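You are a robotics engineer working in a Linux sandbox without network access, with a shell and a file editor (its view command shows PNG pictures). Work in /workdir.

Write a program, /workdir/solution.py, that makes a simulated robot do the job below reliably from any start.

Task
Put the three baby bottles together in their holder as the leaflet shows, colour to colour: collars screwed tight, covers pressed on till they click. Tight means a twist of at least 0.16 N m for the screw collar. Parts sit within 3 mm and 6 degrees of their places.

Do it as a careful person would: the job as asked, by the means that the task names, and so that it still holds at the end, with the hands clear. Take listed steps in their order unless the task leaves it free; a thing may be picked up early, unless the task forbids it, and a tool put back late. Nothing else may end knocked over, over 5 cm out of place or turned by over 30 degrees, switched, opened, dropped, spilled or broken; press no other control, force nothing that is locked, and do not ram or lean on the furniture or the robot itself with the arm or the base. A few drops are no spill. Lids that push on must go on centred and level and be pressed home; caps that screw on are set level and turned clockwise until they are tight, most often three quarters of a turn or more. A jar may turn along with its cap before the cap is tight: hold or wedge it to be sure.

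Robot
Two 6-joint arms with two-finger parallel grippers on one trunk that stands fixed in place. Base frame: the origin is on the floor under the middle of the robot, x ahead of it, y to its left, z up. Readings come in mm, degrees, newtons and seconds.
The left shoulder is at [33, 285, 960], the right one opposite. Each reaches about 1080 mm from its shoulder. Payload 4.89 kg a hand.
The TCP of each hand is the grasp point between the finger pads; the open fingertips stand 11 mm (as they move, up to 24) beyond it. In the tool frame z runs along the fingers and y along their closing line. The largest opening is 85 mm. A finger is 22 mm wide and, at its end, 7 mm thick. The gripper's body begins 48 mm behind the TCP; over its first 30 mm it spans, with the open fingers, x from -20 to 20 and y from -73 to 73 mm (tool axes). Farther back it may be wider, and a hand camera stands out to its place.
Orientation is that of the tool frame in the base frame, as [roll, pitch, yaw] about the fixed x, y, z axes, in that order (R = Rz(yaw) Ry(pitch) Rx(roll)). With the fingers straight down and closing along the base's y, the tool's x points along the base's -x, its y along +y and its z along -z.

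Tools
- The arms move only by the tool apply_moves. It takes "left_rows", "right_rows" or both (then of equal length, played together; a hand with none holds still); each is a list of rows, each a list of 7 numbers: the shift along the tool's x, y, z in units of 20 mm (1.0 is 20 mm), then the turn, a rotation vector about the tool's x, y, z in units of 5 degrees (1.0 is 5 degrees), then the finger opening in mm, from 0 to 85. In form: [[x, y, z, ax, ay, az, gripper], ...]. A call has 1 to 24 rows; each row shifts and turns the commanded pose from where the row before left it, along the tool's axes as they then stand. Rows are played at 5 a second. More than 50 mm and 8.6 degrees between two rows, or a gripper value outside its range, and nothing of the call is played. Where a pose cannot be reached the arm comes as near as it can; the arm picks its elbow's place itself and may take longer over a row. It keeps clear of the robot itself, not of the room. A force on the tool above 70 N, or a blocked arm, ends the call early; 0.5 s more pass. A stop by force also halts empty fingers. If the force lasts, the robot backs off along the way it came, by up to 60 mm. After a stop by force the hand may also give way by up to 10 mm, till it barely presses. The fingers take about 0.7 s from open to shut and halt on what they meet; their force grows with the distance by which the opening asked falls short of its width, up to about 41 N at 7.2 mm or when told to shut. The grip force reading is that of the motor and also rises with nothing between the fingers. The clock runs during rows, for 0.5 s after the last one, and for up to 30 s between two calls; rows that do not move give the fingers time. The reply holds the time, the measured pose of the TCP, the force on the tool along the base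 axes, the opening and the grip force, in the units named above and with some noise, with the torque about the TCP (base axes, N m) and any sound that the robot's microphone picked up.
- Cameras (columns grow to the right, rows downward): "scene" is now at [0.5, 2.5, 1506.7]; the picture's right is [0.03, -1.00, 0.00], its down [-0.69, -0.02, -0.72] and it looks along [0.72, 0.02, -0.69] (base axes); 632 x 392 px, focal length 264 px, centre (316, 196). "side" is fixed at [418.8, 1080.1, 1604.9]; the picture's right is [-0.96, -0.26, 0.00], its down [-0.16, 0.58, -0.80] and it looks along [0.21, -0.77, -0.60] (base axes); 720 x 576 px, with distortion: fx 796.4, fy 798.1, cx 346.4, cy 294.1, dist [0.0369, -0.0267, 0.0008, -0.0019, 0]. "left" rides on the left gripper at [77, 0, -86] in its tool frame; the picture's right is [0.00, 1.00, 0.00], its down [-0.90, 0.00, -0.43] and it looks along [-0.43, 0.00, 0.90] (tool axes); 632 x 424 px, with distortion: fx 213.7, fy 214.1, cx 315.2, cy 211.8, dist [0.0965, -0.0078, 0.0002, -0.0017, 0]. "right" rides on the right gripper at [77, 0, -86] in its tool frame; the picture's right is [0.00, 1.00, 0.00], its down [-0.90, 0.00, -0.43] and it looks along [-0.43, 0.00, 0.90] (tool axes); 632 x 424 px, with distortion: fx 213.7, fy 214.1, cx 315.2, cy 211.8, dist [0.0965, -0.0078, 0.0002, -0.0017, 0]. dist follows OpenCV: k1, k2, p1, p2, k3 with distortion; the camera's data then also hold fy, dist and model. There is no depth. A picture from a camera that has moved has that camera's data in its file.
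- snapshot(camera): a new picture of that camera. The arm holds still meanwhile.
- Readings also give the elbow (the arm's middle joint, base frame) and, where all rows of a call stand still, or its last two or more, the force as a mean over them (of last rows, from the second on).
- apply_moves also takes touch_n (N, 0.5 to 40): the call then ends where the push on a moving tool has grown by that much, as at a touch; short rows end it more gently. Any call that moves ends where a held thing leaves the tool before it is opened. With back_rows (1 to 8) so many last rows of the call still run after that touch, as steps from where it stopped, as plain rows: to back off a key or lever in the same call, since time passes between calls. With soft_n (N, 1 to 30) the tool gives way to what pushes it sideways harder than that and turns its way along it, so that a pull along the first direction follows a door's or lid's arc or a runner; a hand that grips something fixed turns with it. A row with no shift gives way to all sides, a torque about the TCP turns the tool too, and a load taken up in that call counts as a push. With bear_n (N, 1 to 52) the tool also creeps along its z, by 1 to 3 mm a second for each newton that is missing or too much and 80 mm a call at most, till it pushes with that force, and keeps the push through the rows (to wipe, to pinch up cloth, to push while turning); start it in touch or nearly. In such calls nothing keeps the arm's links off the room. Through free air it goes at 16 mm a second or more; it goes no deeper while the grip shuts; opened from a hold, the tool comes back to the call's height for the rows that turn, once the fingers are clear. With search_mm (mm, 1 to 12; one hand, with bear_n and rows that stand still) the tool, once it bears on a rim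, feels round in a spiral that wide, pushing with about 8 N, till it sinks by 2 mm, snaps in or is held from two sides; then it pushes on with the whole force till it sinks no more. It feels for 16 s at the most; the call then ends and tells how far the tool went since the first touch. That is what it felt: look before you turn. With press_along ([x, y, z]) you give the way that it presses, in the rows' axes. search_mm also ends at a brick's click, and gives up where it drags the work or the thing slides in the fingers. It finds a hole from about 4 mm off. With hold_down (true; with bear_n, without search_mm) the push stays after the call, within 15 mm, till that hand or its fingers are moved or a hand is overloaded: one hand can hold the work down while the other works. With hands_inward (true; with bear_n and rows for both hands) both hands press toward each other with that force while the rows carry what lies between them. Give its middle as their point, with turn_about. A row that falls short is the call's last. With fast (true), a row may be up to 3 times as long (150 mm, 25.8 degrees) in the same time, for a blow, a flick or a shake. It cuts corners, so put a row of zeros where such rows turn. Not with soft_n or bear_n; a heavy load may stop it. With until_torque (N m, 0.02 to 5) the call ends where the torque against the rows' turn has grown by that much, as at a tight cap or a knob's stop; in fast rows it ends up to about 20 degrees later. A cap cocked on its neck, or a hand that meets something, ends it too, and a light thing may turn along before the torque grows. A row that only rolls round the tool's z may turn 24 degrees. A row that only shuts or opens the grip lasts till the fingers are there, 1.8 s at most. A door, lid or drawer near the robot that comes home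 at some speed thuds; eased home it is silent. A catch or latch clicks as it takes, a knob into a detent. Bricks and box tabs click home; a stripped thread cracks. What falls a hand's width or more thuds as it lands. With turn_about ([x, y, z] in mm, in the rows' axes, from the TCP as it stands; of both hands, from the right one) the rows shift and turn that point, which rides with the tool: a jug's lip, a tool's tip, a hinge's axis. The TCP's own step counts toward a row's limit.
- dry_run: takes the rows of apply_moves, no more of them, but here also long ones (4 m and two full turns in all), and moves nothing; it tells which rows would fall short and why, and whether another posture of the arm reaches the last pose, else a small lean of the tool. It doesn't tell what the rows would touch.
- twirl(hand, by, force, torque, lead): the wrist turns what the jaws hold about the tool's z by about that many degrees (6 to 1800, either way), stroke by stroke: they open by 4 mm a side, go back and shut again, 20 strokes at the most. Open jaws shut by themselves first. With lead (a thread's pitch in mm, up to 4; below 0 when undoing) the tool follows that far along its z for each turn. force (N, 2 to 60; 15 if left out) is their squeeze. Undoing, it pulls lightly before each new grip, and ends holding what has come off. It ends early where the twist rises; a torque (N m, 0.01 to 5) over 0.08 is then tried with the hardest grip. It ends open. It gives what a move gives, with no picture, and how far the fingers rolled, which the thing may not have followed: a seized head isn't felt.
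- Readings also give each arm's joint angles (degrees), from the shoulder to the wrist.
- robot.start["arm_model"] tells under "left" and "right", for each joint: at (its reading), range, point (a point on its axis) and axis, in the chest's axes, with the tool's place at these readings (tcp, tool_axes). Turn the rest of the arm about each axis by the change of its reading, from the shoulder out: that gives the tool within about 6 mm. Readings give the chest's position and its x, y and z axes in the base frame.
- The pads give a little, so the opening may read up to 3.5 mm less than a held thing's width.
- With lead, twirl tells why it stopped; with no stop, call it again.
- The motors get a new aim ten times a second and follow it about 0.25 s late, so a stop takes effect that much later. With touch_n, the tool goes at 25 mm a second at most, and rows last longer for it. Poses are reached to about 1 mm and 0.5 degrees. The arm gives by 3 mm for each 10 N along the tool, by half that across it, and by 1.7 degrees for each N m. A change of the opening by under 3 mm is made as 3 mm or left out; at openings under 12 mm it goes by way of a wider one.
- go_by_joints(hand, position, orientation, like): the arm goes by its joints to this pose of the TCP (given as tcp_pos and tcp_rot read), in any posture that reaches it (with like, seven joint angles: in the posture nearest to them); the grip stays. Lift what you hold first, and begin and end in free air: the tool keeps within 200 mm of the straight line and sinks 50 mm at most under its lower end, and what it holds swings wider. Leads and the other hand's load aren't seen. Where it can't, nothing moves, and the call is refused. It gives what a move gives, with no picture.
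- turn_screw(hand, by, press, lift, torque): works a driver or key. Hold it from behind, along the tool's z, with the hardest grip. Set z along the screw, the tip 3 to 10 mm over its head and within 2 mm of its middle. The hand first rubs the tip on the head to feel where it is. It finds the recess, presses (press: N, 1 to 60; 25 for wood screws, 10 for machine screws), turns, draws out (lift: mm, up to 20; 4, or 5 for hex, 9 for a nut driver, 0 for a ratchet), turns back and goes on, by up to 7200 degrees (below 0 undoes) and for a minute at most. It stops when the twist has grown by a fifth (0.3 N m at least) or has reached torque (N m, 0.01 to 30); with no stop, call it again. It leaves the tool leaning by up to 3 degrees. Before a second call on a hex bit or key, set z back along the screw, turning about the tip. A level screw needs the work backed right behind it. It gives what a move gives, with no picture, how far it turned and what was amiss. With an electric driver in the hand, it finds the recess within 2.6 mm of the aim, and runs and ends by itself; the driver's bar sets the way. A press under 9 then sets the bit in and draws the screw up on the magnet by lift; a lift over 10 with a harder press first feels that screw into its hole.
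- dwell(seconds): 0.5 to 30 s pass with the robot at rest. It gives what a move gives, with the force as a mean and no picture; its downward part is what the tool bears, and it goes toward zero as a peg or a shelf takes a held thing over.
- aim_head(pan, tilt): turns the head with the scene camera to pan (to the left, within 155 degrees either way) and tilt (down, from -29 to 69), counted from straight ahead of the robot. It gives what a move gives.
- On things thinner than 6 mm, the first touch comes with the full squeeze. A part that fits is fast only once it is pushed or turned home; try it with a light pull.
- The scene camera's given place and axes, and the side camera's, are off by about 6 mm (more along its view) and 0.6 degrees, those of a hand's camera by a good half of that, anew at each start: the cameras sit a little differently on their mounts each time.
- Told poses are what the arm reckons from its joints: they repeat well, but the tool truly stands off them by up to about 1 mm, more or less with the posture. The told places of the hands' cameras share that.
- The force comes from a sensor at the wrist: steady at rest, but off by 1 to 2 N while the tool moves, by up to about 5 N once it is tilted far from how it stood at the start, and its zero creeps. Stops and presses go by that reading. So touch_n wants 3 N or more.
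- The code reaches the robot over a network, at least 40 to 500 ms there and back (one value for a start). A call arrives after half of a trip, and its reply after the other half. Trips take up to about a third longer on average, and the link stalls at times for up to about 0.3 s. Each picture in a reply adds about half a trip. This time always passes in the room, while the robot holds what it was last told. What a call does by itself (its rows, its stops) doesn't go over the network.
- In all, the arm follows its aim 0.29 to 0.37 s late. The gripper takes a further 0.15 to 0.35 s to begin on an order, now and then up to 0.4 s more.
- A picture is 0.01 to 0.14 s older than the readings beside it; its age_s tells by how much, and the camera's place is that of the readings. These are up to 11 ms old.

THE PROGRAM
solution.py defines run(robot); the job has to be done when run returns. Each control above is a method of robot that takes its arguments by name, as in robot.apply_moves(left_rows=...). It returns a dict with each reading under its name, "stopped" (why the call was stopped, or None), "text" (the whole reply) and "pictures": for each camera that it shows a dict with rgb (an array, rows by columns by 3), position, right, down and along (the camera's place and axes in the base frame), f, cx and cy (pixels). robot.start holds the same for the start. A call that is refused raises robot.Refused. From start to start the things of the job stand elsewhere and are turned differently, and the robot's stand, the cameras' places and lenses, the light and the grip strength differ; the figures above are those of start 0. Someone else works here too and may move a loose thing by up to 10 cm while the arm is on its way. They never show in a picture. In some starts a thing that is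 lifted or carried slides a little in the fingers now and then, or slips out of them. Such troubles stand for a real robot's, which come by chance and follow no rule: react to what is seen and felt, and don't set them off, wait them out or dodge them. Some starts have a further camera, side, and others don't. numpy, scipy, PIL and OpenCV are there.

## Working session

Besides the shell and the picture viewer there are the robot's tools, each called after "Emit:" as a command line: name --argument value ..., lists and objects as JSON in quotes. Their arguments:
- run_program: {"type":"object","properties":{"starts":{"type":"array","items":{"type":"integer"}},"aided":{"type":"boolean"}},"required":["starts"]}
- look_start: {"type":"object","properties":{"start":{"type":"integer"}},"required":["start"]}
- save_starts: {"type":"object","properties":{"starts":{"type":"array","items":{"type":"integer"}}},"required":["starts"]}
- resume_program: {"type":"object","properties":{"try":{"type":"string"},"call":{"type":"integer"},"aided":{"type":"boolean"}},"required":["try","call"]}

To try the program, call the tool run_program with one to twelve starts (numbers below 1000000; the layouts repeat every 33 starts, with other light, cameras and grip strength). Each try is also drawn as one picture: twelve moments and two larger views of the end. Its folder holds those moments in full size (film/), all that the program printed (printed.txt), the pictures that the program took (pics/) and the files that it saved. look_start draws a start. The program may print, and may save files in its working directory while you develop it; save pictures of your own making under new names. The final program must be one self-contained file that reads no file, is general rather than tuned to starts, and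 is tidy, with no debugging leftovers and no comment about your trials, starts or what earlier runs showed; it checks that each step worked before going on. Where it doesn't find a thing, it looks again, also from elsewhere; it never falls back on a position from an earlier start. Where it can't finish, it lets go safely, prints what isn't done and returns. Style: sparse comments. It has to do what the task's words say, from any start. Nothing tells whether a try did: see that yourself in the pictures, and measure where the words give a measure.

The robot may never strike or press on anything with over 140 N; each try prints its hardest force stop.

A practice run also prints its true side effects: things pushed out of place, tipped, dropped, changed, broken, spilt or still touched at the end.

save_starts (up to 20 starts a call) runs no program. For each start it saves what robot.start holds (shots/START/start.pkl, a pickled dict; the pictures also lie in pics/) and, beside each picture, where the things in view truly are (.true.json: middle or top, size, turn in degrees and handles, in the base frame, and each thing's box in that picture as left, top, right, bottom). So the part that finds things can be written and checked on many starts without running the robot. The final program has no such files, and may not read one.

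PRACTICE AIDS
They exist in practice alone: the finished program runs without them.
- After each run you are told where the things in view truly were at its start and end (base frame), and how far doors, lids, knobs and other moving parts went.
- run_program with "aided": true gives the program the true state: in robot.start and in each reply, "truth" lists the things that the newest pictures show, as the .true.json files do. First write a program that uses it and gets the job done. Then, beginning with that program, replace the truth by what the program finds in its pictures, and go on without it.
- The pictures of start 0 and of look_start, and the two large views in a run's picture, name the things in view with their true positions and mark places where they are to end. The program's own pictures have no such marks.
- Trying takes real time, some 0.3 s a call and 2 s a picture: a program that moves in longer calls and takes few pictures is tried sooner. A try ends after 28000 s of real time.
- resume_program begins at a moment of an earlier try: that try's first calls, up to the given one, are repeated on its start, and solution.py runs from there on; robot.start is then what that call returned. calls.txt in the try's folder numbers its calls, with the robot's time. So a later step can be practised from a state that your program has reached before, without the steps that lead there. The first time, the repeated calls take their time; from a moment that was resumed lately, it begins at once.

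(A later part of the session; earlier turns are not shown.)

View /workdir/v/a.png

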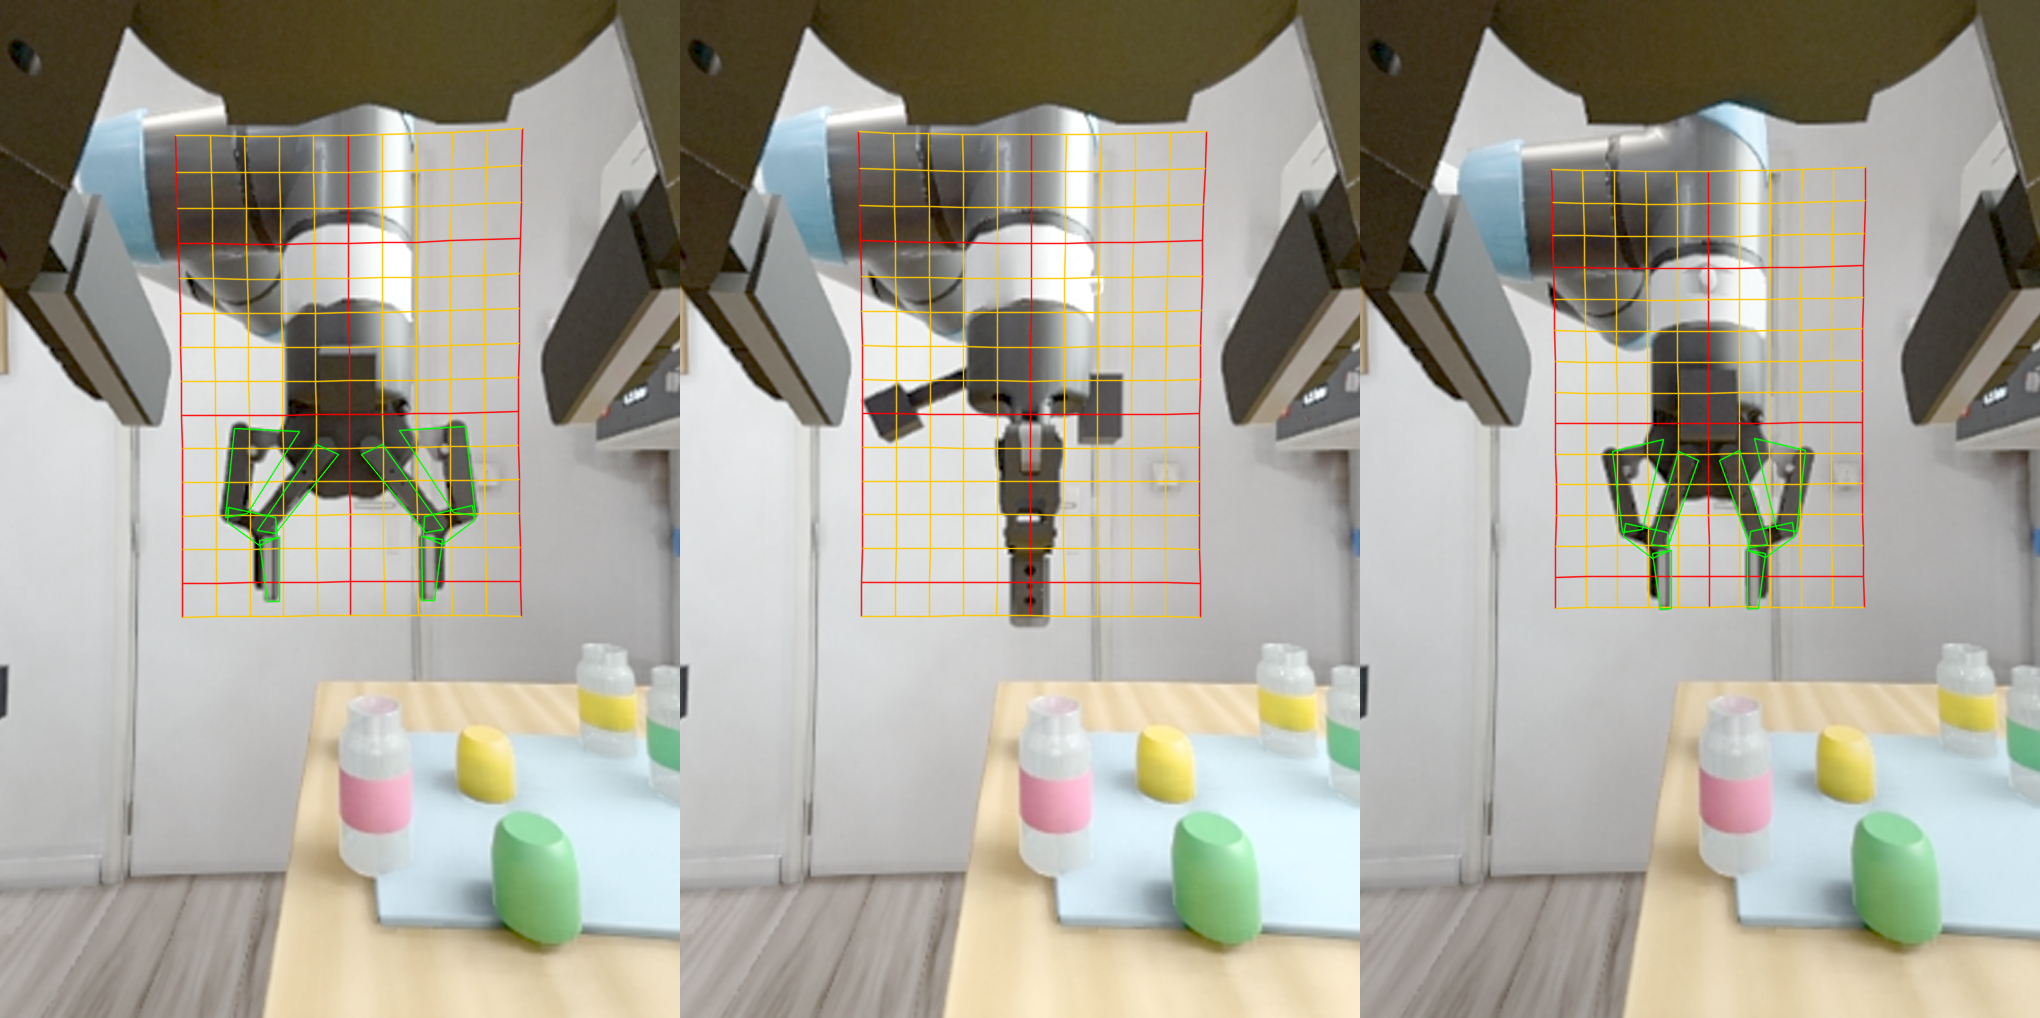

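```bash
cd /workdir; ls; wc -l parts/*; cat parts/p0_head.py parts/p1_shapes.py parts/p2_hand.py parts/p3_view.py
```

```text
cal1.pkl
cal1.py
cal2.py
cal3.pkl
cal3.py
cam0.py
dev.py
mont.py
parts
pics
runs
shapes0.py
shots
solution.py
src
start0
stats.py
stats2.py
t_dbg.py
t_find.py
tab.py
tf.sh
v
   47 parts/p0_head.py
  107 parts/p1_shapes.py
   17 parts/p2_hand.py
  112 parts/p3_view.py
  202 parts/p4_fit.py
  240 parts/p5_find.py
  725 total
"""Assembles three baby bottles in their holder: bottles, vent tubes, teats, collars, covers.

Lengths are in mm, angles in degrees, forces in N. Places are in the robot's base frame.
"""
import functools
import itertools

import cv2
import numpy as np
from scipy import ndimage
from scipy.spatial.transform import Rotation

HANDS = ('left', 'right')
COLOURS = ('green', 'pink', 'yellow')
TABLE, MAT, PLATE = 740.0, 748.0, 752.0
UP = np.array([0.0, 0.0, 1.0])
norm = np.linalg.norm


def unit(v):
    return v / np.maximum(norm(v, axis=-1, keepdims=True), 1e-9)


def turn(rotvec):
    return Rotation.from_rotvec(np.radians(rotvec)).as_matrix()


def turn_of(R):
    return np.degrees(Rotation.from_matrix(R).as_rotvec())


def angle_between(a, b):
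    return float(np.degrees(np.arccos(np.clip(unit(a) @ unit(b), -1, 1))))


def heading(azimuth, tilt=90.0):
    """The direction that leans from the vertical by tilt, toward azimuth."""
    a, t = np.radians(azimuth), np.radians(tilt)
    return np.array([np.cos(a) * np.sin(t), np.sin(a) * np.sin(t), np.cos(t)])


def frame_about(axis):
    x, y, z = axis
    first = unit(np.array([z, 0.0, -x]) if abs(y) < 0.9 else np.array([0.0, z, -y]))
    a, b, c = first
    return np.array([first, [y * c - z * b, z * a - x * c, x * b - y * a], axis]).T


# ---------------------------------------------------------------- shapes

class Shape:
    """A solid of revolution, from its counter-clockwise outline of (radius, height) corners."""
    CELL = 0.25

    def __init__(self, outline):
        self.corner = np.array(outline, float)
        self.step = np.roll(self.corner, -1, 0) - self.corner
        self.normal = unit(self.step[:, ::-1] * [1, -1])
        before = np.roll(self.normal, 1, 0)
        bend = np.arctan2(before[:, 0] * self.normal[:, 1] - before[:, 1] * self.normal[:, 0],
                          (before * self.normal).sum(1))
        self.convex, self.sharp = bend > 0, abs(bend) > 0.8
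        self.bisector = before + self.normal
        self.radius, self.top = self.corner.max(0)
        self.foot = self.corner[:, 1].min()
        self.reach = np.arange(0.9, np.hypot(2 * self.radius, self.top - self.foot), 1.3)
        solid = np.zeros((int(self.top / self.CELL) + 8, int(self.radius / self.CELL) + 8), np.uint8)
        cv2.fillPoly(solid, [np.int32((self.corner / self.CELL + [0, 3]) * 16)], 1, shift=4)
        self.solid = cv2.erode(solid, np.ones((3, 3), np.uint8)) > 0

    @functools.lru_cache(maxsize=None)
    def skin(self, spacing, lift=0.0):
        """Points spread over the outer surface, raised off it by lift."""
        points = []
        for corner, step, normal in zip(self.corner, self.step, self.normal):
            count = int(np.ceil(norm(step) / spacing)) * (normal[0] > -0.1)
            for k in range(count):
                r, z = corner + step * (k + 0.5) / count + normal * lift
                around = np.linspace(0, 2 * np.pi, max(int(2 * np.pi * r / spacing), 1), endpoint=False) + k
                points += [(max(r, 0) * np.cos(a), max(r, 0) * np.sin(a), z) for a in around]
        return np.array(points)

    def blocks(self, points, ways):
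        """Which of the rays, given in the shape's own frame, pass through it."""
        p = points[:, None].astype(np.float32) + ways[:, None].astype(np.float32) * self.reach[:, None].astype(np.float32)
        rows = np.clip(p[..., 2] / self.CELL + 3.5, 0, self.solid.shape[0] - 1).astype(int)
        cols = np.minimum(np.hypot(p[..., 0], p[..., 1]) / self.CELL + 0.5, self.solid.shape[1] - 1).astype(int)
        return self.solid[rows, cols].any(1)

    def edges(self, eye, spacing):
        """The edges seen from eye: points, tangents, outward normals, and whether they are on the outline."""
        r, z = self.corner.T
        nr, nz = self.normal.T
        rho, phi0 = max(np.hypot(eye[0], eye[1]), 1e-6), np.arctan2(eye[1], eye[0])
        count = np.clip(2 * np.pi * r / spacing, 6, 72).astype(int) * (r > 0)
        i = np.repeat(np.arange(len(r)), count)
        phi = (np.arange(len(i)) - np.repeat(np.cumsum(count) - count, count) + 0.5) * 2 * np.pi / count[i]
        dr, dz = rho * np.cos(phi) - r[i], eye[2] - z[i]
        front, front_before = nr[i] * dr + nz[i] * dz > 0, nr[i - 1] * dr + nz[i - 1] * dz > 0
        keep = ((front != front_before) & self.convex[i]) | (front & front_before & self.sharp[i])
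        i, phi, crease = i[keep], phi[keep], (front & front_before)[keep]

        limb = (r - nz * (eye[2] - z) / np.where(abs(nr) > 1e-6, nr, 1e-6)) / rho
        count = np.round(norm(self.step, axis=1) / spacing).astype(int) * ((abs(limb) < 0.98) & (nr > 0) & (r > 0))
        j = np.repeat(np.arange(len(r)), count)
        share = np.tile((np.arange(len(j)) - np.repeat(np.cumsum(count) - count, count) + 0.5) / count[j], 2)
        phi = np.concatenate([phi, np.arccos(limb[j]), -np.arccos(limb[j])]) + phi0
        j = np.tile(j, 2)

        c, s = np.cos(phi), np.sin(phi)

        def swept(rz):
            return np.stack([rz[:, 0] * c, rz[:, 0] * s, rz[:, 1]], 1)

        points = swept(np.vstack([self.corner[i], self.corner[j] + self.step[j] * share[:, None]]))
        outward = swept(np.vstack([self.bisector[i], self.normal[j]]))
        tangent = swept(np.vstack([np.zeros((len(i), 2)), self.step[j]]))
        tangent[:len(i), 0], tangent[:len(i), 1] = -s[:len(i)], c[:len(i)]
        way = unit(eye - points)
        seen = ~self.blocks(points, way)
        outline = ~np.concatenate([crease, np.zeros(len(j), bool)]) & ~self.blocks(points, -way)
        return points[seen], tangent[seen], outward[seen], outline[seen]


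class Band(Shape):
    """The coloured band round a bottle, of which only the near side shows."""

    def edges(self, eye, spacing):
        points, tangent, outward, _ = super().edges(eye, spacing)
        near = (points * (eye - points))[:, :2].sum(1) > -1
        outward[abs(outward[:, 2]) > 0.5, :2] = 0
        return points[near], tangent[near], outward[near], near[near]


class Glass(Shape):
    def edges(self, eye, spacing):
        edges = super().edges(eye, spacing)
        bare = (edges[0][:, 2] < SHAPES['band'].foot) | (edges[0][:, 2] > SHAPES['band'].top)
        return [column[bare] for column in edges]


SHAPES = dict(
    band=Band([(0, 28), (26.2, 28), (26.2, 62), (0, 62)]),
    bottle=Glass([(0, 0), (24, 0), (25.7, 2), (25.9, 76), (20.3, 84), (20, 102), (17.8, 102), (17.6, 84), (0, 84)]),
    vent=Shape([(0, 0), (2.4, 0), (3.9, 2.3), (3.9, 62), (15, 62), (17.3, 68), (19, 68), (19, 70), (10, 70), (10, 82),
                (8.2, 84), (0, 84)]),
    teat=Shape([(11, 0), (19, 0), (19, 3), (14, 3), (14, 16), (12.6, 21), (5.6, 28.6), (5.2, 33), (6, 36.5), (4.8, 39.6),
                (0, 39.6), (0, 18), (11, 16)]),
    collar=Shape([(21.3, 0), (24.5, 0), (24.5, 13.5), (22.5, 13.5), (22.5, 18.3), (21.5, 19.5), (14.8, 19.5),
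                  (14.8, 16.3), (21.3, 16.3)]),
    cover=Shape([(23, 0), (24.8, 0), (24.8, 22), (22.5, 40), (17, 46), (0, 46), (0, 43), (20, 38), (23, 22)]),
    ring=Shape([(27.4, 0), (29.4, 0), (29.4, 18), (27.8, 18)]),
    peg=Shape([(4.8, 0), (8, 0), (8, 66), (4.8, 66)]))


# ---------------------------------------------------------------- the gripper's shape, in the tool frame

def finger_reach(width):
    """How far the fingertips stand beyond the TCP."""
    return np.sqrt(57.5 ** 2 - (width / 2 - 5.7) ** 2) - 33.0


def finger_links(width):
    """Each link of the two fingers as a (y, z) outline and half its width in x."""
    y, tip = width / 2, finger_reach(width)
    links = [([(y, tip), (y + 7, tip), (y + 12, tip - 36), (y, tip - 38)], 11),
             ([(y + 1, tip - 38), (y + 12, tip - 33), (y + 31, tip - 47), (y + 30, tip - 56), (y + 2, tip - 50)], 14),
             ([(y + 2, tip - 40), (y + 13, tip - 42), (20, -82), (7, -76)], 20),
             ([(y + 19, tip - 52), (y + 32, tip - 50), (y * 0.3 + 56, -92 + (85 - width) * 0.28), (30, -90)], 14)]
    return [(np.array(outline) * [side, 1], half) for outline, half in links for side in (1, -1)]


# ---------------------------------------------------------------- pictures

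WOOD_TINT = np.array([0.18, 0.0, -0.35])


def ramp(x, low, high):
    return np.clip((x - low) / (high - low), 0, 1)


class Camera:
    """What is learnt about one camera: how it sits on its mount, and its colour cast."""

    def __init__(self):
        self.mount = np.zeros(6)
        self.gain = np.ones(3, np.float32)


class View:
    def __init__(self, picture, camera, tool=None, width=None):
        self.camera = camera
        self.told_eye = np.array(picture['position'], float)
        self.told_axes = Rotation.from_matrix([picture['right'], picture['down'], picture['along']]).as_matrix()
        self.focal = np.array([picture['f'], picture.get('fy', picture['f'])])
        self.middle = np.array([picture['cx'], picture['cy']])
        self.dist = np.array(picture.get('dist', np.zeros(5)), float)
        self.raw = cv2.GaussianBlur(np.asarray(picture['rgb'], np.float32), (0, 0), 0.7)
        self.size = np.array(self.raw.shape[1::-1])
        self.sway = np.zeros(6)
        self.tool, self.maps = tool, {}
        self.aim()
        self.clear = np.ones(self.raw.shape[:2], np.uint8)
        if tool is not None:
            self.mask_hand(width)

    def aim(self):
        error = self.camera.mount + self.sway
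        self.eye = self.told_eye + error[:3] @ self.told_axes
        self.axes = turn(error[3:]).T @ self.told_axes

    def project(self, points, slopes=False):
        c = (points - self.eye) @ self.axes.T
        depth = np.maximum(c[:, 2:], 1e-3)
        xy = np.clip(c[:, :2] / depth, -1.9, 1.9)
        k1, k2, p1, p2, _ = self.dist
        r2 = (xy * xy).sum(1, keepdims=True)
        scale = 1 + r2 * (k1 + k2 * r2) + 2 * (xy @ [p2, p1])[:, None]
        pixel = (xy * scale + r2 * [p2, p1]) * self.focal + self.middle
        pixel[c[:, 2] < 15] = -999
        if not slopes:
            return pixel
        bend = scale[..., None] * np.eye(2) + (2 * k1 + 4 * k2 * r2)[..., None] * xy[:, :, None] * xy[:, None]
        bend *= self.focal[:, None] / depth[..., None]
        return pixel, np.concatenate([bend, -bend @ xy[..., None]], 2), c

    def mask_hand(self, width):
        place, axes = self.tool
        for outline, half in finger_links(width):
            pixels = self.project(place + np.array([(x, y, z) for y, z in outline for x in (-half, half)]) @ axes.T)
            cv2.fillConvexPoly(self.clear, cv2.convexHull(np.int32(pixels[pixels[:, 0] > -999])), 0)
        self.clear[int(self.project((place + axes @ [-20, 0, -64])[None])[0, 1]):] = 0
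        self.clear = cv2.erode(self.clear, np.ones((13, 13), np.uint8))

    def inside(self, pixel, margin=1):
        return ((pixel >= margin) & (pixel < self.size - 1 - margin)).all(1)

    def at(self, image, pixel):
        p = np.clip(pixel + 0.5, 0, self.size - 1).astype(int)
        return image[p[:, 1], p[:, 0]]

    def sees(self, pixel):
        return self.inside(pixel) & (self.at(self.clear, pixel) > 0)

    def map(self, name):
        """How much each pixel looks like the named material, from 0 to 1."""
        if not self.maps:
            self.maps = materials(self.raw * self.camera.gain)
        return self.maps[name]


def materials(rgb):
    hue, saturation, value = cv2.split(cv2.cvtColor(rgb + 2, cv2.COLOR_RGB2HSV))
    lit = ramp(value, 10, 24)

    def tone(middle, spread, dull, vivid):
        return ramp(abs((hue - middle + 180) % 360 - 180), spread + 8, spread) * ramp(saturation, dull, vivid) * lit

    r, g, b = cv2.split(np.log(cv2.GaussianBlur(rgb, (0, 0), 0.8) + 2))
    warmth = r - g - 0.45 * (g - b)
    yellow = tone(51, 10, 0.3, 0.42) * ramp(warmth, -0.09, -0.17)
    cloth = np.maximum(tone(20, 6, 0.56, 0.66), tone(280, 22, 0.15, 0.25))
    blue = tone(214, 14, 0.25, 0.35) * ramp(b - g, 0.19, 0.29)
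    beige = tone(42, 10, 0.14, 0.22) * (1 - yellow) * (1 - cloth)
    return dict(green=tone(128, 28, 0.16, 0.3), pink=tone(340, 16, 0.16, 0.3), yellow=yellow, cloth=cloth, beige=beige,
                blue=blue, rubber=beige * ramp(warmth, 0.005, -0.03),
                mat=tone(200, 22, 0.05, 0.12) * (1 - blue), glass=ramp(saturation, 0.22, 0.12) * lit,
                paper=ramp(saturation, 0.38, 0.26) * lit)


def balance(views):
    """Sets the camera's colour gains so that the table's wood has its usual tint."""
    spots = np.stack(np.meshgrid(np.arange(500, 1000, 8.0), np.arange(-600, 700, 8.0), TABLE), -1).reshape(-1, 3)
    tints = []
    for view in views:
        pixel = view.project(spots)
        rgb = view.at(view.raw, pixel[view.sees(pixel)]) + 2
        tint = np.log(rgb / rgb[:, 1:2])
        tints.append(tint[(abs(tint - WOOD_TINT) < 0.18).all(1) & (rgb[:, 0] > 60) & (rgb[:, 0] < 245)])
    views[0].camera.gain = np.float32(np.exp(WOOD_TINT - np.median(np.vstack(tints), 0)))
    for view in views:
        view.maps = {}
```

```bash
cd /workdir; cat parts/p4_fit.py parts/p5_find.py
```

```text
# ---------------------------------------------------------------- fitting shapes to pictures

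FREE = np.array([6.0, 6.0, 6.0, 12.0, 12.0, 12.0])
STANDING = np.array([6.0, 6.0, 0.05, 0.05, 0.05, 0.05])
HEART = dict(ring=9, peg=33, bottle=45, vent=68, teat=14, collar=10, cover=23)


class Thing:
    """A part: foot is the middle of its underside, axis points from there to its top."""

    def __init__(self, kind, colour, foot, axis=UP):
        self.kind, self.colour = kind, colour
        self.foot, self.axis = np.array(foot, float), np.array(axis, float)
        self.shape = SHAPES[kind]
        self.score = 0.0

    @property
    def middle(self):
        return self.foot + self.axis * self.shape.top / 2

    @property
    def heart(self):
        """The middle of the part's bulk."""
        return self.foot + self.axis * HEART[self.kind]

    @property
    def tilt(self):
        return angle_between(self.axis, UP)

    @property
    def lowest(self):
        r, z = self.shape.corner.T
        return self.foot[2] + (z * self.axis[2] - r * np.hypot(*self.axis[:2])).min()

    def copy(self):
        return Thing(self.kind, self.colour, self.foot, self.axis)

    def move(self, change, pivot):
        rotation = turn(change[3:])
        self.foot, self.axis = pivot + change[:3] + rotation @ (self.foot - pivot), rotation @ self.axis

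    def skin(self, spacing, lift=0.0):
        return self.foot + self.shape.skin(spacing, lift) @ frame_about(self.axis).T

    def layers(self):
        if self.kind == 'bottle':
            return [(SHAPES['band'], self.colour, 1.0), (self.shape, 'glass', 0.5)]
        return [(self.shape, self.colour, 1.0)]

    def hides(self, points, eye):
        frame = frame_about(self.axis)
        way = unit(points - eye)
        size = self.shape.reach[-1] / 2
        along = way @ (self.middle - eye)
        near = (norm(eye + way * along[:, None] - self.middle, axis=1) < size) & (along < norm(points - eye, axis=1) + size)
        hidden = np.zeros(len(points), bool)
        if near.any():
            start = eye + way[near] * np.minimum(along + size, norm(points - eye, axis=1))[near, None]
            hidden[near] = self.shape.blocks((start - self.foot) @ frame, -way[near] @ frame)
        return hidden


def expected_edges(view, thing, others=(), held=False):
    """Where the thing's edges should show: for each layer, its material and weight, then arrays over the edge points."""
    frame = frame_about(thing.axis)
    per_pixel = norm(thing.middle - view.eye) / view.focal[0]
    for shape, material, trust in thing.layers():
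        points, tangent, outward, outline = shape.edges((view.eye - thing.foot) @ frame, 3.0 * per_pixel)
        points = thing.foot + points @ frame.T
        pixel, slopes, c = view.project(points, True)
        keep = view.inside(pixel, 3) if held else view.sees(pixel)
        for other in others:
            if other is not thing and keep.any():
                keep[keep] = ~other.hides(points[keep], view.eye)
        if keep.sum() < 4:
            continue
        to_camera = (view.axes @ frame).T
        run = unit(np.einsum('nij,nj->ni', slopes[keep], tangent[keep] @ to_camera))
        across = run[:, ::-1] * [1, -1]
        slope = np.einsum('ni,nij->nj', across, slopes[keep])
        side = np.where((slope * (outward[keep] @ to_camera)).sum(1) < 0, -1, 1)[:, None]
        yield material, trust, points[keep], c[keep], pixel[keep], slopes[keep], across * side, slope * side, outline[keep]


def slide(things, views, reach, others=(), tool=None):
    """Shifts the things, over the table or between the tool's pads, to where their outlines best enclose their colours."""
    steps = np.arange(-reach, reach + 1, 2.0)
    shifts = np.stack(np.meshgrid(steps, steps), -1).reshape(-1, 2) @ (np.eye(3)[:2] if tool is None else tool.T[::2])
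    worth = np.zeros(len(shifts))
    for view, thing in itertools.product(views, things):
        for material, trust, _, _, pixel, slopes, across, _, outline in expected_edges(view, thing, others, tool is not None):
            like = view.map('rubber' if material == 'beige' else material)
            moved = pixel[outline, None] + np.einsum('nij,mj->nmi', slopes[outline], shifts @ view.axes.T)
            for side in (-1, 1):
                looks = view.at(like, (moved + 2 * side * across[outline, None]).reshape(-1, 2))
                worth -= side * trust * looks.reshape(-1, len(shifts)).sum(0)
    for thing in things:
        thing.foot = thing.foot + shifts[np.argmax(worth - 0.01 * norm(shifts, axis=1))]


def match_edges(view, thing, span, others=(), held=False):
    """Pairs the thing's expected edges with edges in the picture, at most span mm across them."""
    per_pixel = norm(thing.middle - view.eye) / view.focal[0]
    found = []
    for material, trust, points, c, pixel, _, across, slope, outline in expected_edges(view, thing, others, held):
        reach = float(np.clip(span / per_pixel, 1.5, 14))
        offsets = np.arange(-np.ceil(reach) - 2, np.ceil(reach) + 2.1, 0.5)
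        lines = np.float32(pixel[:, None] + across[:, None] * offsets[:, None])
        aside = np.float32(across[:, None, ::-1] * [0.8, -0.8])
        colour = sum(cv2.remap(view.raw, lines + k * aside, None, cv2.INTER_LINEAR, borderMode=cv2.BORDER_REPLICATE) for k in (-1, 1))
        like = cv2.remap(view.map(material), lines, None, cv2.INTER_LINEAR, borderMode=cv2.BORDER_REPLICATE)
        change = norm(colour[:, 2:] - colour[:, :-2], axis=2)
        level = norm(colour, axis=2).mean(1, keepdims=True) + 60
        here, before, after = change[:, 3:-3], change[:, 2:-4], change[:, 4:-2]
        inner, outer, offsets = np.maximum(like[:, :-8], like[:, 1:-7]), like[:, 8:], offsets[4:-4]
        strength = ramp(here / level, 0.008, 0.05) * ((here >= before) & (here > after)) * (0.1 + 0.9 * inner)
        if material in COLOURS + ('blue',):
            strength *= np.where(outline[:, None], 1 - 0.7 * outer, 0.5)
        best = np.argmax(strength * (1 + np.sqrt(here / level) * 3) * np.exp(-0.5 * (offsets / reach) ** 2), 1)
        n = np.arange(len(best))
        a, b, d = before[n, best], here[n, best], after[n, best]
        offset = offsets[best] + np.clip(0.25 * (d - a) / np.maximum(2 * b - a - d, 1e-6), -0.25, 0.25)
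        found.append((points, c, slope, offset, strength[n, best] * trust, np.where(outline, 1.0, 0.5) * trust))
        if DEV is not None: DEV.append((view, thing, None, pixel, across, slope, offset, strength[n, best] * trust))  # DEV
    return [np.concatenate(column) for column in zip(*found)]


DEV = None  # DEV


def motion_rows(match, view, pivot):
    """How the matched edges move in the picture as their thing shifts, and turns about the pivot."""
    slope = match[2] @ view.axes
    return np.hstack([slope, np.radians(np.cross(match[0] - pivot, slope))])


def edge_weights(match, left, scale):
    return match[4] / (1 + (left / scale) ** 2) ** 2


def fit(things, views, spans, slack, others=(), tool=None):
    """Moves the things as one body onto their edges in the views and returns the share of edges found.

    slack: how far they may plausibly shift along and turn about the base's axes, or the tool's if they are held.
    """
    axes = np.kron(np.eye(2), np.eye(3) if tool is None else tool)
    stiffness = axes / np.square(slack) @ axes.T
    total, score = np.zeros(6), 0.0
    for span in spans:
        pivot = np.mean([thing.heart for thing in things], 0)
        matches = [(view, match_edges(view, thing, span, others, tool is not None)) for view in views for thing in things]
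        matches = [(view, match) for view, match in matches if match]
        if not matches:
            break
        rows = np.vstack([motion_rows(match, view, pivot) for view, match in matches])
        match = [np.concatenate(column) for column in zip(*[match for _, match in matches])]
        change = np.zeros(6)
        for narrow in (1, 2, 4):
            weight = edge_weights(match, match[3] - rows @ change, np.maximum(span * norm(match[2], axis=1) / narrow, 1.0)) / 2
            change = np.linalg.solve(rows.T * weight @ rows + stiffness, rows.T @ (weight * match[3]) - stiffness @ total)
        for thing in things:
            thing.move(change, pivot)
        total += change
        score = edge_weights(match, match[3] - rows @ change, 1.5).sum() / max(match[5].sum(), 20)
    for thing in things:
        thing.score = score
    return score


def adjust(things, slacks, views, spans):
    """Fits the things, the cameras' mounts and each view's small sway together."""
    cameras = list({id(view.camera): view.camera for view in views}.values())
    stiffness = np.concatenate(slacks + [[4, 4, 4, 0.5, 0.5, 0.5]] * len(cameras) + [[0.3, 0.3, 0.3, 0.06, 0.06, 0.06]] * len(views)) ** -2.0
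    total = np.concatenate([np.zeros(6 * len(things))] + [c.mount for c in cameras] + [v.sway for v in views])
    of_thing, of_camera, of_view = np.split(np.arange(len(total)).reshape(-1, 6), [len(things), len(things) + len(cameras)])
    for span in spans:
        blocks = []
        for (k, view), (n, thing) in itertools.product(enumerate(views), enumerate(things)):
            match = view.inside(view.project(thing.middle[None]))[0] and match_edges(view, thing, span)
            if match:
                own = -np.hstack([match[2], np.radians(np.cross(match[1], match[2]))])
                columns = np.concatenate([of_thing[n], of_camera[cameras.index(view.camera)], of_view[k]])
                blocks.append((columns, np.hstack([motion_rows(match, view, thing.heart), own, own]), match))
        change = np.zeros(len(total))
        for narrow in (1, 2, 4):
            information, pull = np.diag(stiffness), -stiffness * total
            for columns, rows, match in blocks:
                scale = np.maximum(span * norm(match[2], axis=1) / narrow, 1.0)
                weight = edge_weights(match, match[3] - rows @ change[columns], scale) / 2
                information[np.ix_(columns, columns)] += rows.T * weight @ rows
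                pull[columns] += rows.T @ (weight * match[3])
            change = np.linalg.solve(information, pull)
        total += change
        for thing, columns in zip(things, of_thing):
            thing.move(change[columns], thing.heart)
        for camera, columns in zip(cameras, of_camera):
            camera.mount = total[columns]
        for view, columns in zip(views, of_view):
            view.sway = total[columns]
            view.aim()


# ---------------------------------------------------------------- finding things

WORK_AREA = np.array([[410.0, -660.0], [1090.0, 780.0]])
CELL = 5.0
RESTING_TILTS = dict(ring={0: 1}, bottle={0: 1, 90: 24, 180: 1}, vent={0: 1, 76: 24, 127: 18, 180: 1},
                     teat={0: 1, 18: 8, 112: 12}, collar={0: 1, 16: 6, 90: 6, 180: 1},
                     cover={0: 1, 14: 6, 93: 12, 180: 1})
SURE = dict(ring=0.55, bottle=0.55, vent=0.6, teat=0.85, collar=0.6, cover=0.7)


def votes(views, names, axes):
    """For each material, how well the views agree that it fills each cell of a grid."""
    cells = np.stack(np.meshgrid(*axes, indexing='ij'), -1).reshape(-1, 3)
    agree, judged = np.zeros((2, len(cells), len(names)), np.float32)
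    for view in views:
        pixel = view.project(cells)
        seen = np.flatnonzero(view.sees(pixel))
        trust = np.float32(np.clip(330 / norm(cells[seen] - view.eye, axis=1), 0, 1) ** 2)[:, None]
        ground = view.map('beige') - view.map('rubber') + view.map('mat')
        against = 0.4 + 0.6 * ground - 0.25 * view.map('glass')
        looks = view.at(np.dstack([view.map(name) for name in names] + [against]), pixel[seen])
        agree[seen] += trust * looks[:, :-1]
        judged[seen] += trust * np.maximum(looks[:, :-1], looks[:, -1:])
    share = agree / (judged + 0.04 * len(views) + 0.1)
    return {name: share[:, k].reshape([len(a) for a in axes]) for k, name in enumerate(names)}


def nearest_views(views, thing, count=5):
    usable = [v for v in views if v.sees(v.project(thing.middle[None]))[0]]
    return sorted(usable, key=lambda v: norm(v.eye - thing.middle))[:count]


class Table:
    """Height maps of what stays put: mats, pegs, cloths and the leaflet."""
    CORNER, STEP, SIZE = np.array([360.0, -780.0]), 2.0, (470, 850)
    MAT_SIZE, LEAFLET_WIDTH, LEAFLET_TOP, LEAFLET_LEAN = (320, 260), 420, 1012, 0.42

    def __init__(self, views):
        axes = [c + np.arange(n) * self.STEP for c, n in zip(self.CORNER, self.SIZE)]
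        self.spots = np.stack(np.meshgrid(*axes, indexing='ij'), -1)
        share = votes(views, ['mat', 'paper', 'beige', 'cloth'], [axes[0][::2], axes[1][::2], [MAT - 3]])
        share = {name: cv2.resize(s[..., 0], self.SIZE[::-1]) for name, s in share.items()}
        self.ground = np.full(self.SIZE, TABLE, np.float32)
        self.pegs = []
        for _ in range(2):
            middle, yaw = self.rectangle(share['mat'] * (self.ground == TABLE), self.MAT_SIZE)
            self.ground[self.covered(middle, yaw, self.MAT_SIZE)] = MAT
            pegs = [Thing('peg', 'mat', np.append(middle, MAT) + turn(UP * yaw) @ [110, y, 0]) for y in (-86, 0, 86)]
            for peg in pegs:
                fit([peg], nearest_views(views, peg), (7, 4, 2), STANDING)
            self.pegs = max(self.pegs, pegs, key=lambda row: sum(peg.score for peg in row))

        behind_mats = self.spots[self.ground == MAT, 0].max() + 20
        middle, yaw = self.rectangle(share['paper'] * (self.ground == TABLE), (60, self.LEAFLET_WIDTH), behind_mats)
        self.leaflet = middle, yaw  # DEV
        behind, aside = np.moveaxis((self.spots - middle) @ turn(UP * yaw)[:2, :2], -1, 0)
        board = np.minimum(TABLE + (behind + 33) / self.LEAFLET_LEAN, self.LEAFLET_TOP)
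        board[abs(aside) > self.LEAFLET_WIDTH / 2 + 8] = 0
        cloth = ndimage.binary_closing(ndimage.binary_opening(share['cloth'] > 0.4, iterations=3), iterations=6)
        self.heaps = np.where(cloth, TABLE + np.minimum(15 + 1.5 * self.STEP * ndimage.distance_transform_edt(cloth), 95), 0)
        self.fixed = np.float32(np.maximum.reduce([self.ground, board, self.heaps]))
        bare = ndimage.binary_opening(share['beige'] + share['mat'] > 0.7, iterations=4)
        rows, columns = np.flatnonzero(bare.mean(1) > 0.25), np.flatnonzero(bare.mean(0) > 0.3)
        top = np.zeros(self.SIZE, bool)
        top[max(rows[0], 1):rows[-1], max(columns[0], 1):columns[-1]] = True
        self.inland = ndimage.distance_transform_edt(top) * self.STEP

    def rectangle(self, share, size, behind=0):
        """Where a rectangle of that size best outlines a patch of the map."""
        reach = int(np.hypot(*size) / 2 / self.STEP) + 12
        grid = np.stack(np.mgrid[-reach:reach + 1, -reach:reach + 1], -1) * self.STEP
        found = []
        for yaw in np.arange(-20, 20.1, 1.0):
            local = grid @ turn(UP * yaw)[:2, :2]
            beyond = (abs(local) - np.divide(size, 2)).max(-1)
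            kernel = -np.sign(beyond) * np.clip(1 - abs(beyond) / 20, 0, 1) * ~((behind > 0) & (local[..., 0] > size[0] / 2 - 20))
            response = cv2.filter2D(share, -1, np.float32(kernel), borderType=cv2.BORDER_CONSTANT)
            response *= self.spots[..., 0] > behind
            found.append((response.max(), yaw, self.spots.reshape(-1, 2)[response.argmax()]))
        _, yaw, middle = max(found, key=lambda f: f[0])
        return middle, yaw

    def covered(self, middle, yaw, size):
        return (abs((self.spots - middle[:2]) @ turn(UP * yaw)[:2, :2]) <= np.divide(size, 2)).all(-1)

    def at(self, heights, points):
        i = np.clip((points[..., 0] - self.CORNER[0]) / self.STEP + 0.5, 0, self.SIZE[0] - 1).astype(int)
        j = np.clip((points[..., 1] - self.CORNER[1]) / self.STEP + 0.5, 0, self.SIZE[1] - 1).astype(int)
        return heights[i, j]


def resting_axes(kind):
    return [heading(azimuth, tilt) for tilt, count in RESTING_TILTS[kind].items() for azimuth in np.arange(count) * 360 / count]


def guesses(kind, colour, share, corner, places, table, raised):
    """The poses in which the part best covers cells of its colour, with none of that colour around it."""
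    margin = 16
    padded = np.pad(share, margin)
    strides = np.array(padded.strides) // padded.itemsize
    seeds = np.argwhere(ndimage.uniform_filter(share, (3, 3, 3) if kind in ('vent', 'teat') else (11, 11, 3)) > 0.1)
    spots = corner + seeds * CELL
    usable = (table.at(table.inland, spots) > 0) & (table.at(table.fixed, spots) < spots[:, 2] + 25)
    seeds, spots = seeds[usable], spots[usable]
    ground = np.full(len(seeds), PLATE) if kind == 'ring' else table.at(table.ground, spots)
    found = []
    shape, heart = SHAPES['band' if kind == 'bottle' else kind], HEART[kind]
    for axis in resting_axes(kind):
        lowest = spots[:, 2] + Thing(kind, colour, -axis * heart, axis).lowest
        rest = ground if abs(axis[2]) == 1 else TABLE + 3
        resting = (lowest > rest - 4) & (lowest < rest + 5 + raised)
        here = spots[resting]
        at = ((seeds[resting] + margin) @ strides)[:, None]
        inner, outer = (padded.ravel()[at + np.round((p - UP * heart) @ frame_about(axis).T / CELL).astype(int) @ strides].mean(1)
                        for p in (shape.skin(10, -2), shape.skin(14, 8)))
        worth = inner - 0.7 * outer
        for _ in range(places if len(here) else 0):
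            best = np.argmax(worth)
            if worth[best] > 0.1:
                found.append((worth[best], here[best], axis))
            worth[norm(here - here[best], axis=1) < 22] = 0
    kept = []
    for worth, spot, axis in sorted(found, key=lambda f: -f[0]):
        rivals = [k for k in kept if norm(k[1] - spot) < 22]
        new_place = not rivals and sum(k[3] for k in kept) < places
        new_way = 0 < len(rivals) < 3 and worth > 0.75 * rivals[0][0] and all(k[2] @ axis < 0.96 for k in rivals)
        if new_place or new_way or axis[2] == 1:
            kept.append((worth, spot, axis, new_place))
    return [Thing(kind, colour, spot - axis * heart, axis) for _, spot, axis, _ in kept]


def standing_bottles(views, colour, table, area):
    """Guesses from the near side of the band, which is all that shows of it from above."""
    spots = table.spots[::3, ::3].reshape(-1, 2)
    spots = spots[((spots > area[0]) & (spots < area[1])).all(1)]
    spots = np.column_stack([spots, table.at(table.ground, spots)])
    spots = spots[(table.at(table.inland, spots) > 0) & (table.at(table.fixed, spots) < MAT + 25)]
    worth = np.zeros(len(spots))
    for view in views:
        toward = unit((view.eye - spots) * [1, 1, 0])
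        aside = toward[:, [1, 0, 2]] * [1, -1, 0]
        for out, side, height, sign in ((26, 0, 35, 1), (26, 0, 55, 1), (18, 18, 45, 1), (18, -18, 45, 1),
                                        (26, 0, 16, -1), (26, 0, 74, -1), (0, 34, 45, -1), (0, -34, 45, -1)):
            pixel = view.project(spots + toward * out + aside * side + UP * height)
            worth += sign * view.at(view.map(colour), pixel) * view.sees(pixel)
    found = []
    while len(found) < 4 and worth.max(initial=0) > 2:
        best = spots[np.argmax(worth)]
        found.append(Thing('bottle', colour, best))
        worth[norm(spots - best, axis=1) < 30] = 0
    return found


def plausible(thing, table):
    """From 0 to 1: whether the thing rests on the table or a mat in a way that it could stay in."""
    if thing.kind == 'ring':
        return 1.0
    corners = thing.shape.corner[thing.shape.convex]
    around = np.linspace(0, 2 * np.pi, 24, endpoint=False)
    rims = np.array([(r * np.cos(a), r * np.sin(a), z) for r, z in corners for a in around])
    points = np.vstack([thing.foot + rims @ frame_about(thing.axis).T, thing.skin(5)])
    gaps = [points[:, 2] - table.at(table.ground, points + [x, y, 0]) for x in (-3, 3) for y in (-3, 3)]
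    gap = np.min(gaps, 0)
    touching = np.float32(points[gap < np.max(gaps, 0).min() + 2, :2])
    balance_point = thing.foot + thing.axis * dict(vent=62, teat=12).get(thing.kind, thing.shape.top / 2)
    overhang = -cv2.pointPolygonTest(cv2.convexHull(touching), tuple(balance_point[:2]), True)
    sunk = ramp(TABLE - points[:, 2].min(), 3, 9)
    return float((1 - 0.25 * ramp(gap.min(), 3, 8)) * (1 - 0.25 * ramp(overhang, 3, 8)) * (1 - sunk))


def overlap(a, b):
    if norm(a.middle - b.middle) > 110:
        return False
    cores = [t.foot + np.outer(np.linspace(*dict(vent=(66, 78), bottle=(22, 86), cover=(18, 28)).get(t.kind, (10, 14)), 5), t.axis)
             for t in (a, b)]
    limit = 0.6 * sum(dict(vent=12, teat=14).get(t.kind, 25) for t in (a, b))
    return norm(cores[0][:, None] - cores[1], axis=2).min() < limit


def settle(thing, views, table, others):
    """Fits a rough guess to the views and scores it."""
    near = nearest_views(views, thing)
    slide([thing], near, 12)
    if fit([thing], near, (5, 3), [6, 6, 0.3, 1, 1, 1] if thing.axis[2] == 1 else FREE / 3, others) > 0.18:
        thing.score = fit([thing], near, (5, 3, 2), FREE, others) * plausible(thing, table)
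    return thing


def polish(thing, views, table, others):
    """Tries the thing's other resting poses at the same place and keeps the best."""
    near = nearest_views(views, thing, 3)
    trials = []
    for axis in resting_axes(thing.kind) + [-thing.axis]:
        trial = Thing(thing.kind, thing.colour, thing.heart - axis * HEART[thing.kind], axis)
        trial.foot[2] += (table.at(table.ground, thing.heart) if abs(axis[2]) == 1 else TABLE + 3) - trial.lowest
        slide([trial], near, 10)
        fit([trial], near, (4, 3), FREE / 3)
        trials.append(trial)
    best = sorted(trials, key=lambda t: -t.score)[:4]
    return max([thing] + [settle(t, views, table, others) for t in best], key=lambda t: t.score)


def find(views, wanted, table, known=(), area=WORK_AREA, raised=0, thorough=True):
    """Looks for the wanted (kind, colour) pairs on the table, away from the known things."""
    corner = np.append(area[0], TABLE + 2)
    names = {colour: 'rubber' if colour == 'beige' else colour for _, colour in wanted}
    share = votes(views, list(names.values()), [np.arange(a, b, CELL) for a, b in zip(corner, np.append(area[1], TABLE + 115))])
    candidates = []
    for kind, colour in sorted(set(wanted)):
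        places = wanted.count((kind, colour)) + (6 if kind == 'teat' else 4)
        rough = guesses(kind, colour, share[names[colour]], corner, places, table, raised)
        if kind == 'bottle':
            rough += standing_bottles(views, colour, table, area)
        candidates += [settle(t, views, table, table.pegs) for t in rough if not any(overlap(t, other) for other in known)]
    things, wanted = [], list(wanted)
    for thing in sorted(candidates, key=lambda t: -t.score / SURE[t.kind]):
        if (thing.kind, thing.colour) not in wanted or thing.score < 0.2 or any(overlap(thing, t) for t in things + list(known)):
            continue
        if thorough and thing.kind != 'ring' and (thing.score < SURE[thing.kind] or thing.tilt > 45):
            thing = polish(thing, views, table, table.pegs)
        if thing.score > (0.6 if thorough else 0.45) * SURE[thing.kind] and not any(overlap(thing, t) for t in things + list(known)):
            things.append(thing)
            wanted.remove((thing.kind, thing.colour))
    global CANDS; CANDS = candidates + things  # DEV
    return things


def calibrate(things, views, table, spans):
    """Refines the cameras' mounts on these things; those that stand flat give the height."""
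    slacks = []
    for thing in things:
        height = PLATE if thing.kind == 'ring' else table.at(table.ground, thing.foot)
        ring = thing.foot + np.array([heading(a) for a in range(0, 360, 30)]) * (thing.shape.radius + 5)
        flat = thing.kind == 'ring' or thing.kind != 'vent' and thing.tilt < 9 and np.ptp(table.at(table.ground, ring)) == 0
        if flat:
            thing.axis, thing.foot = UP, np.append(thing.middle[:2], height)
        slacks.append(STANDING if flat else FREE)
    adjust(things, slacks, views, spans)
```

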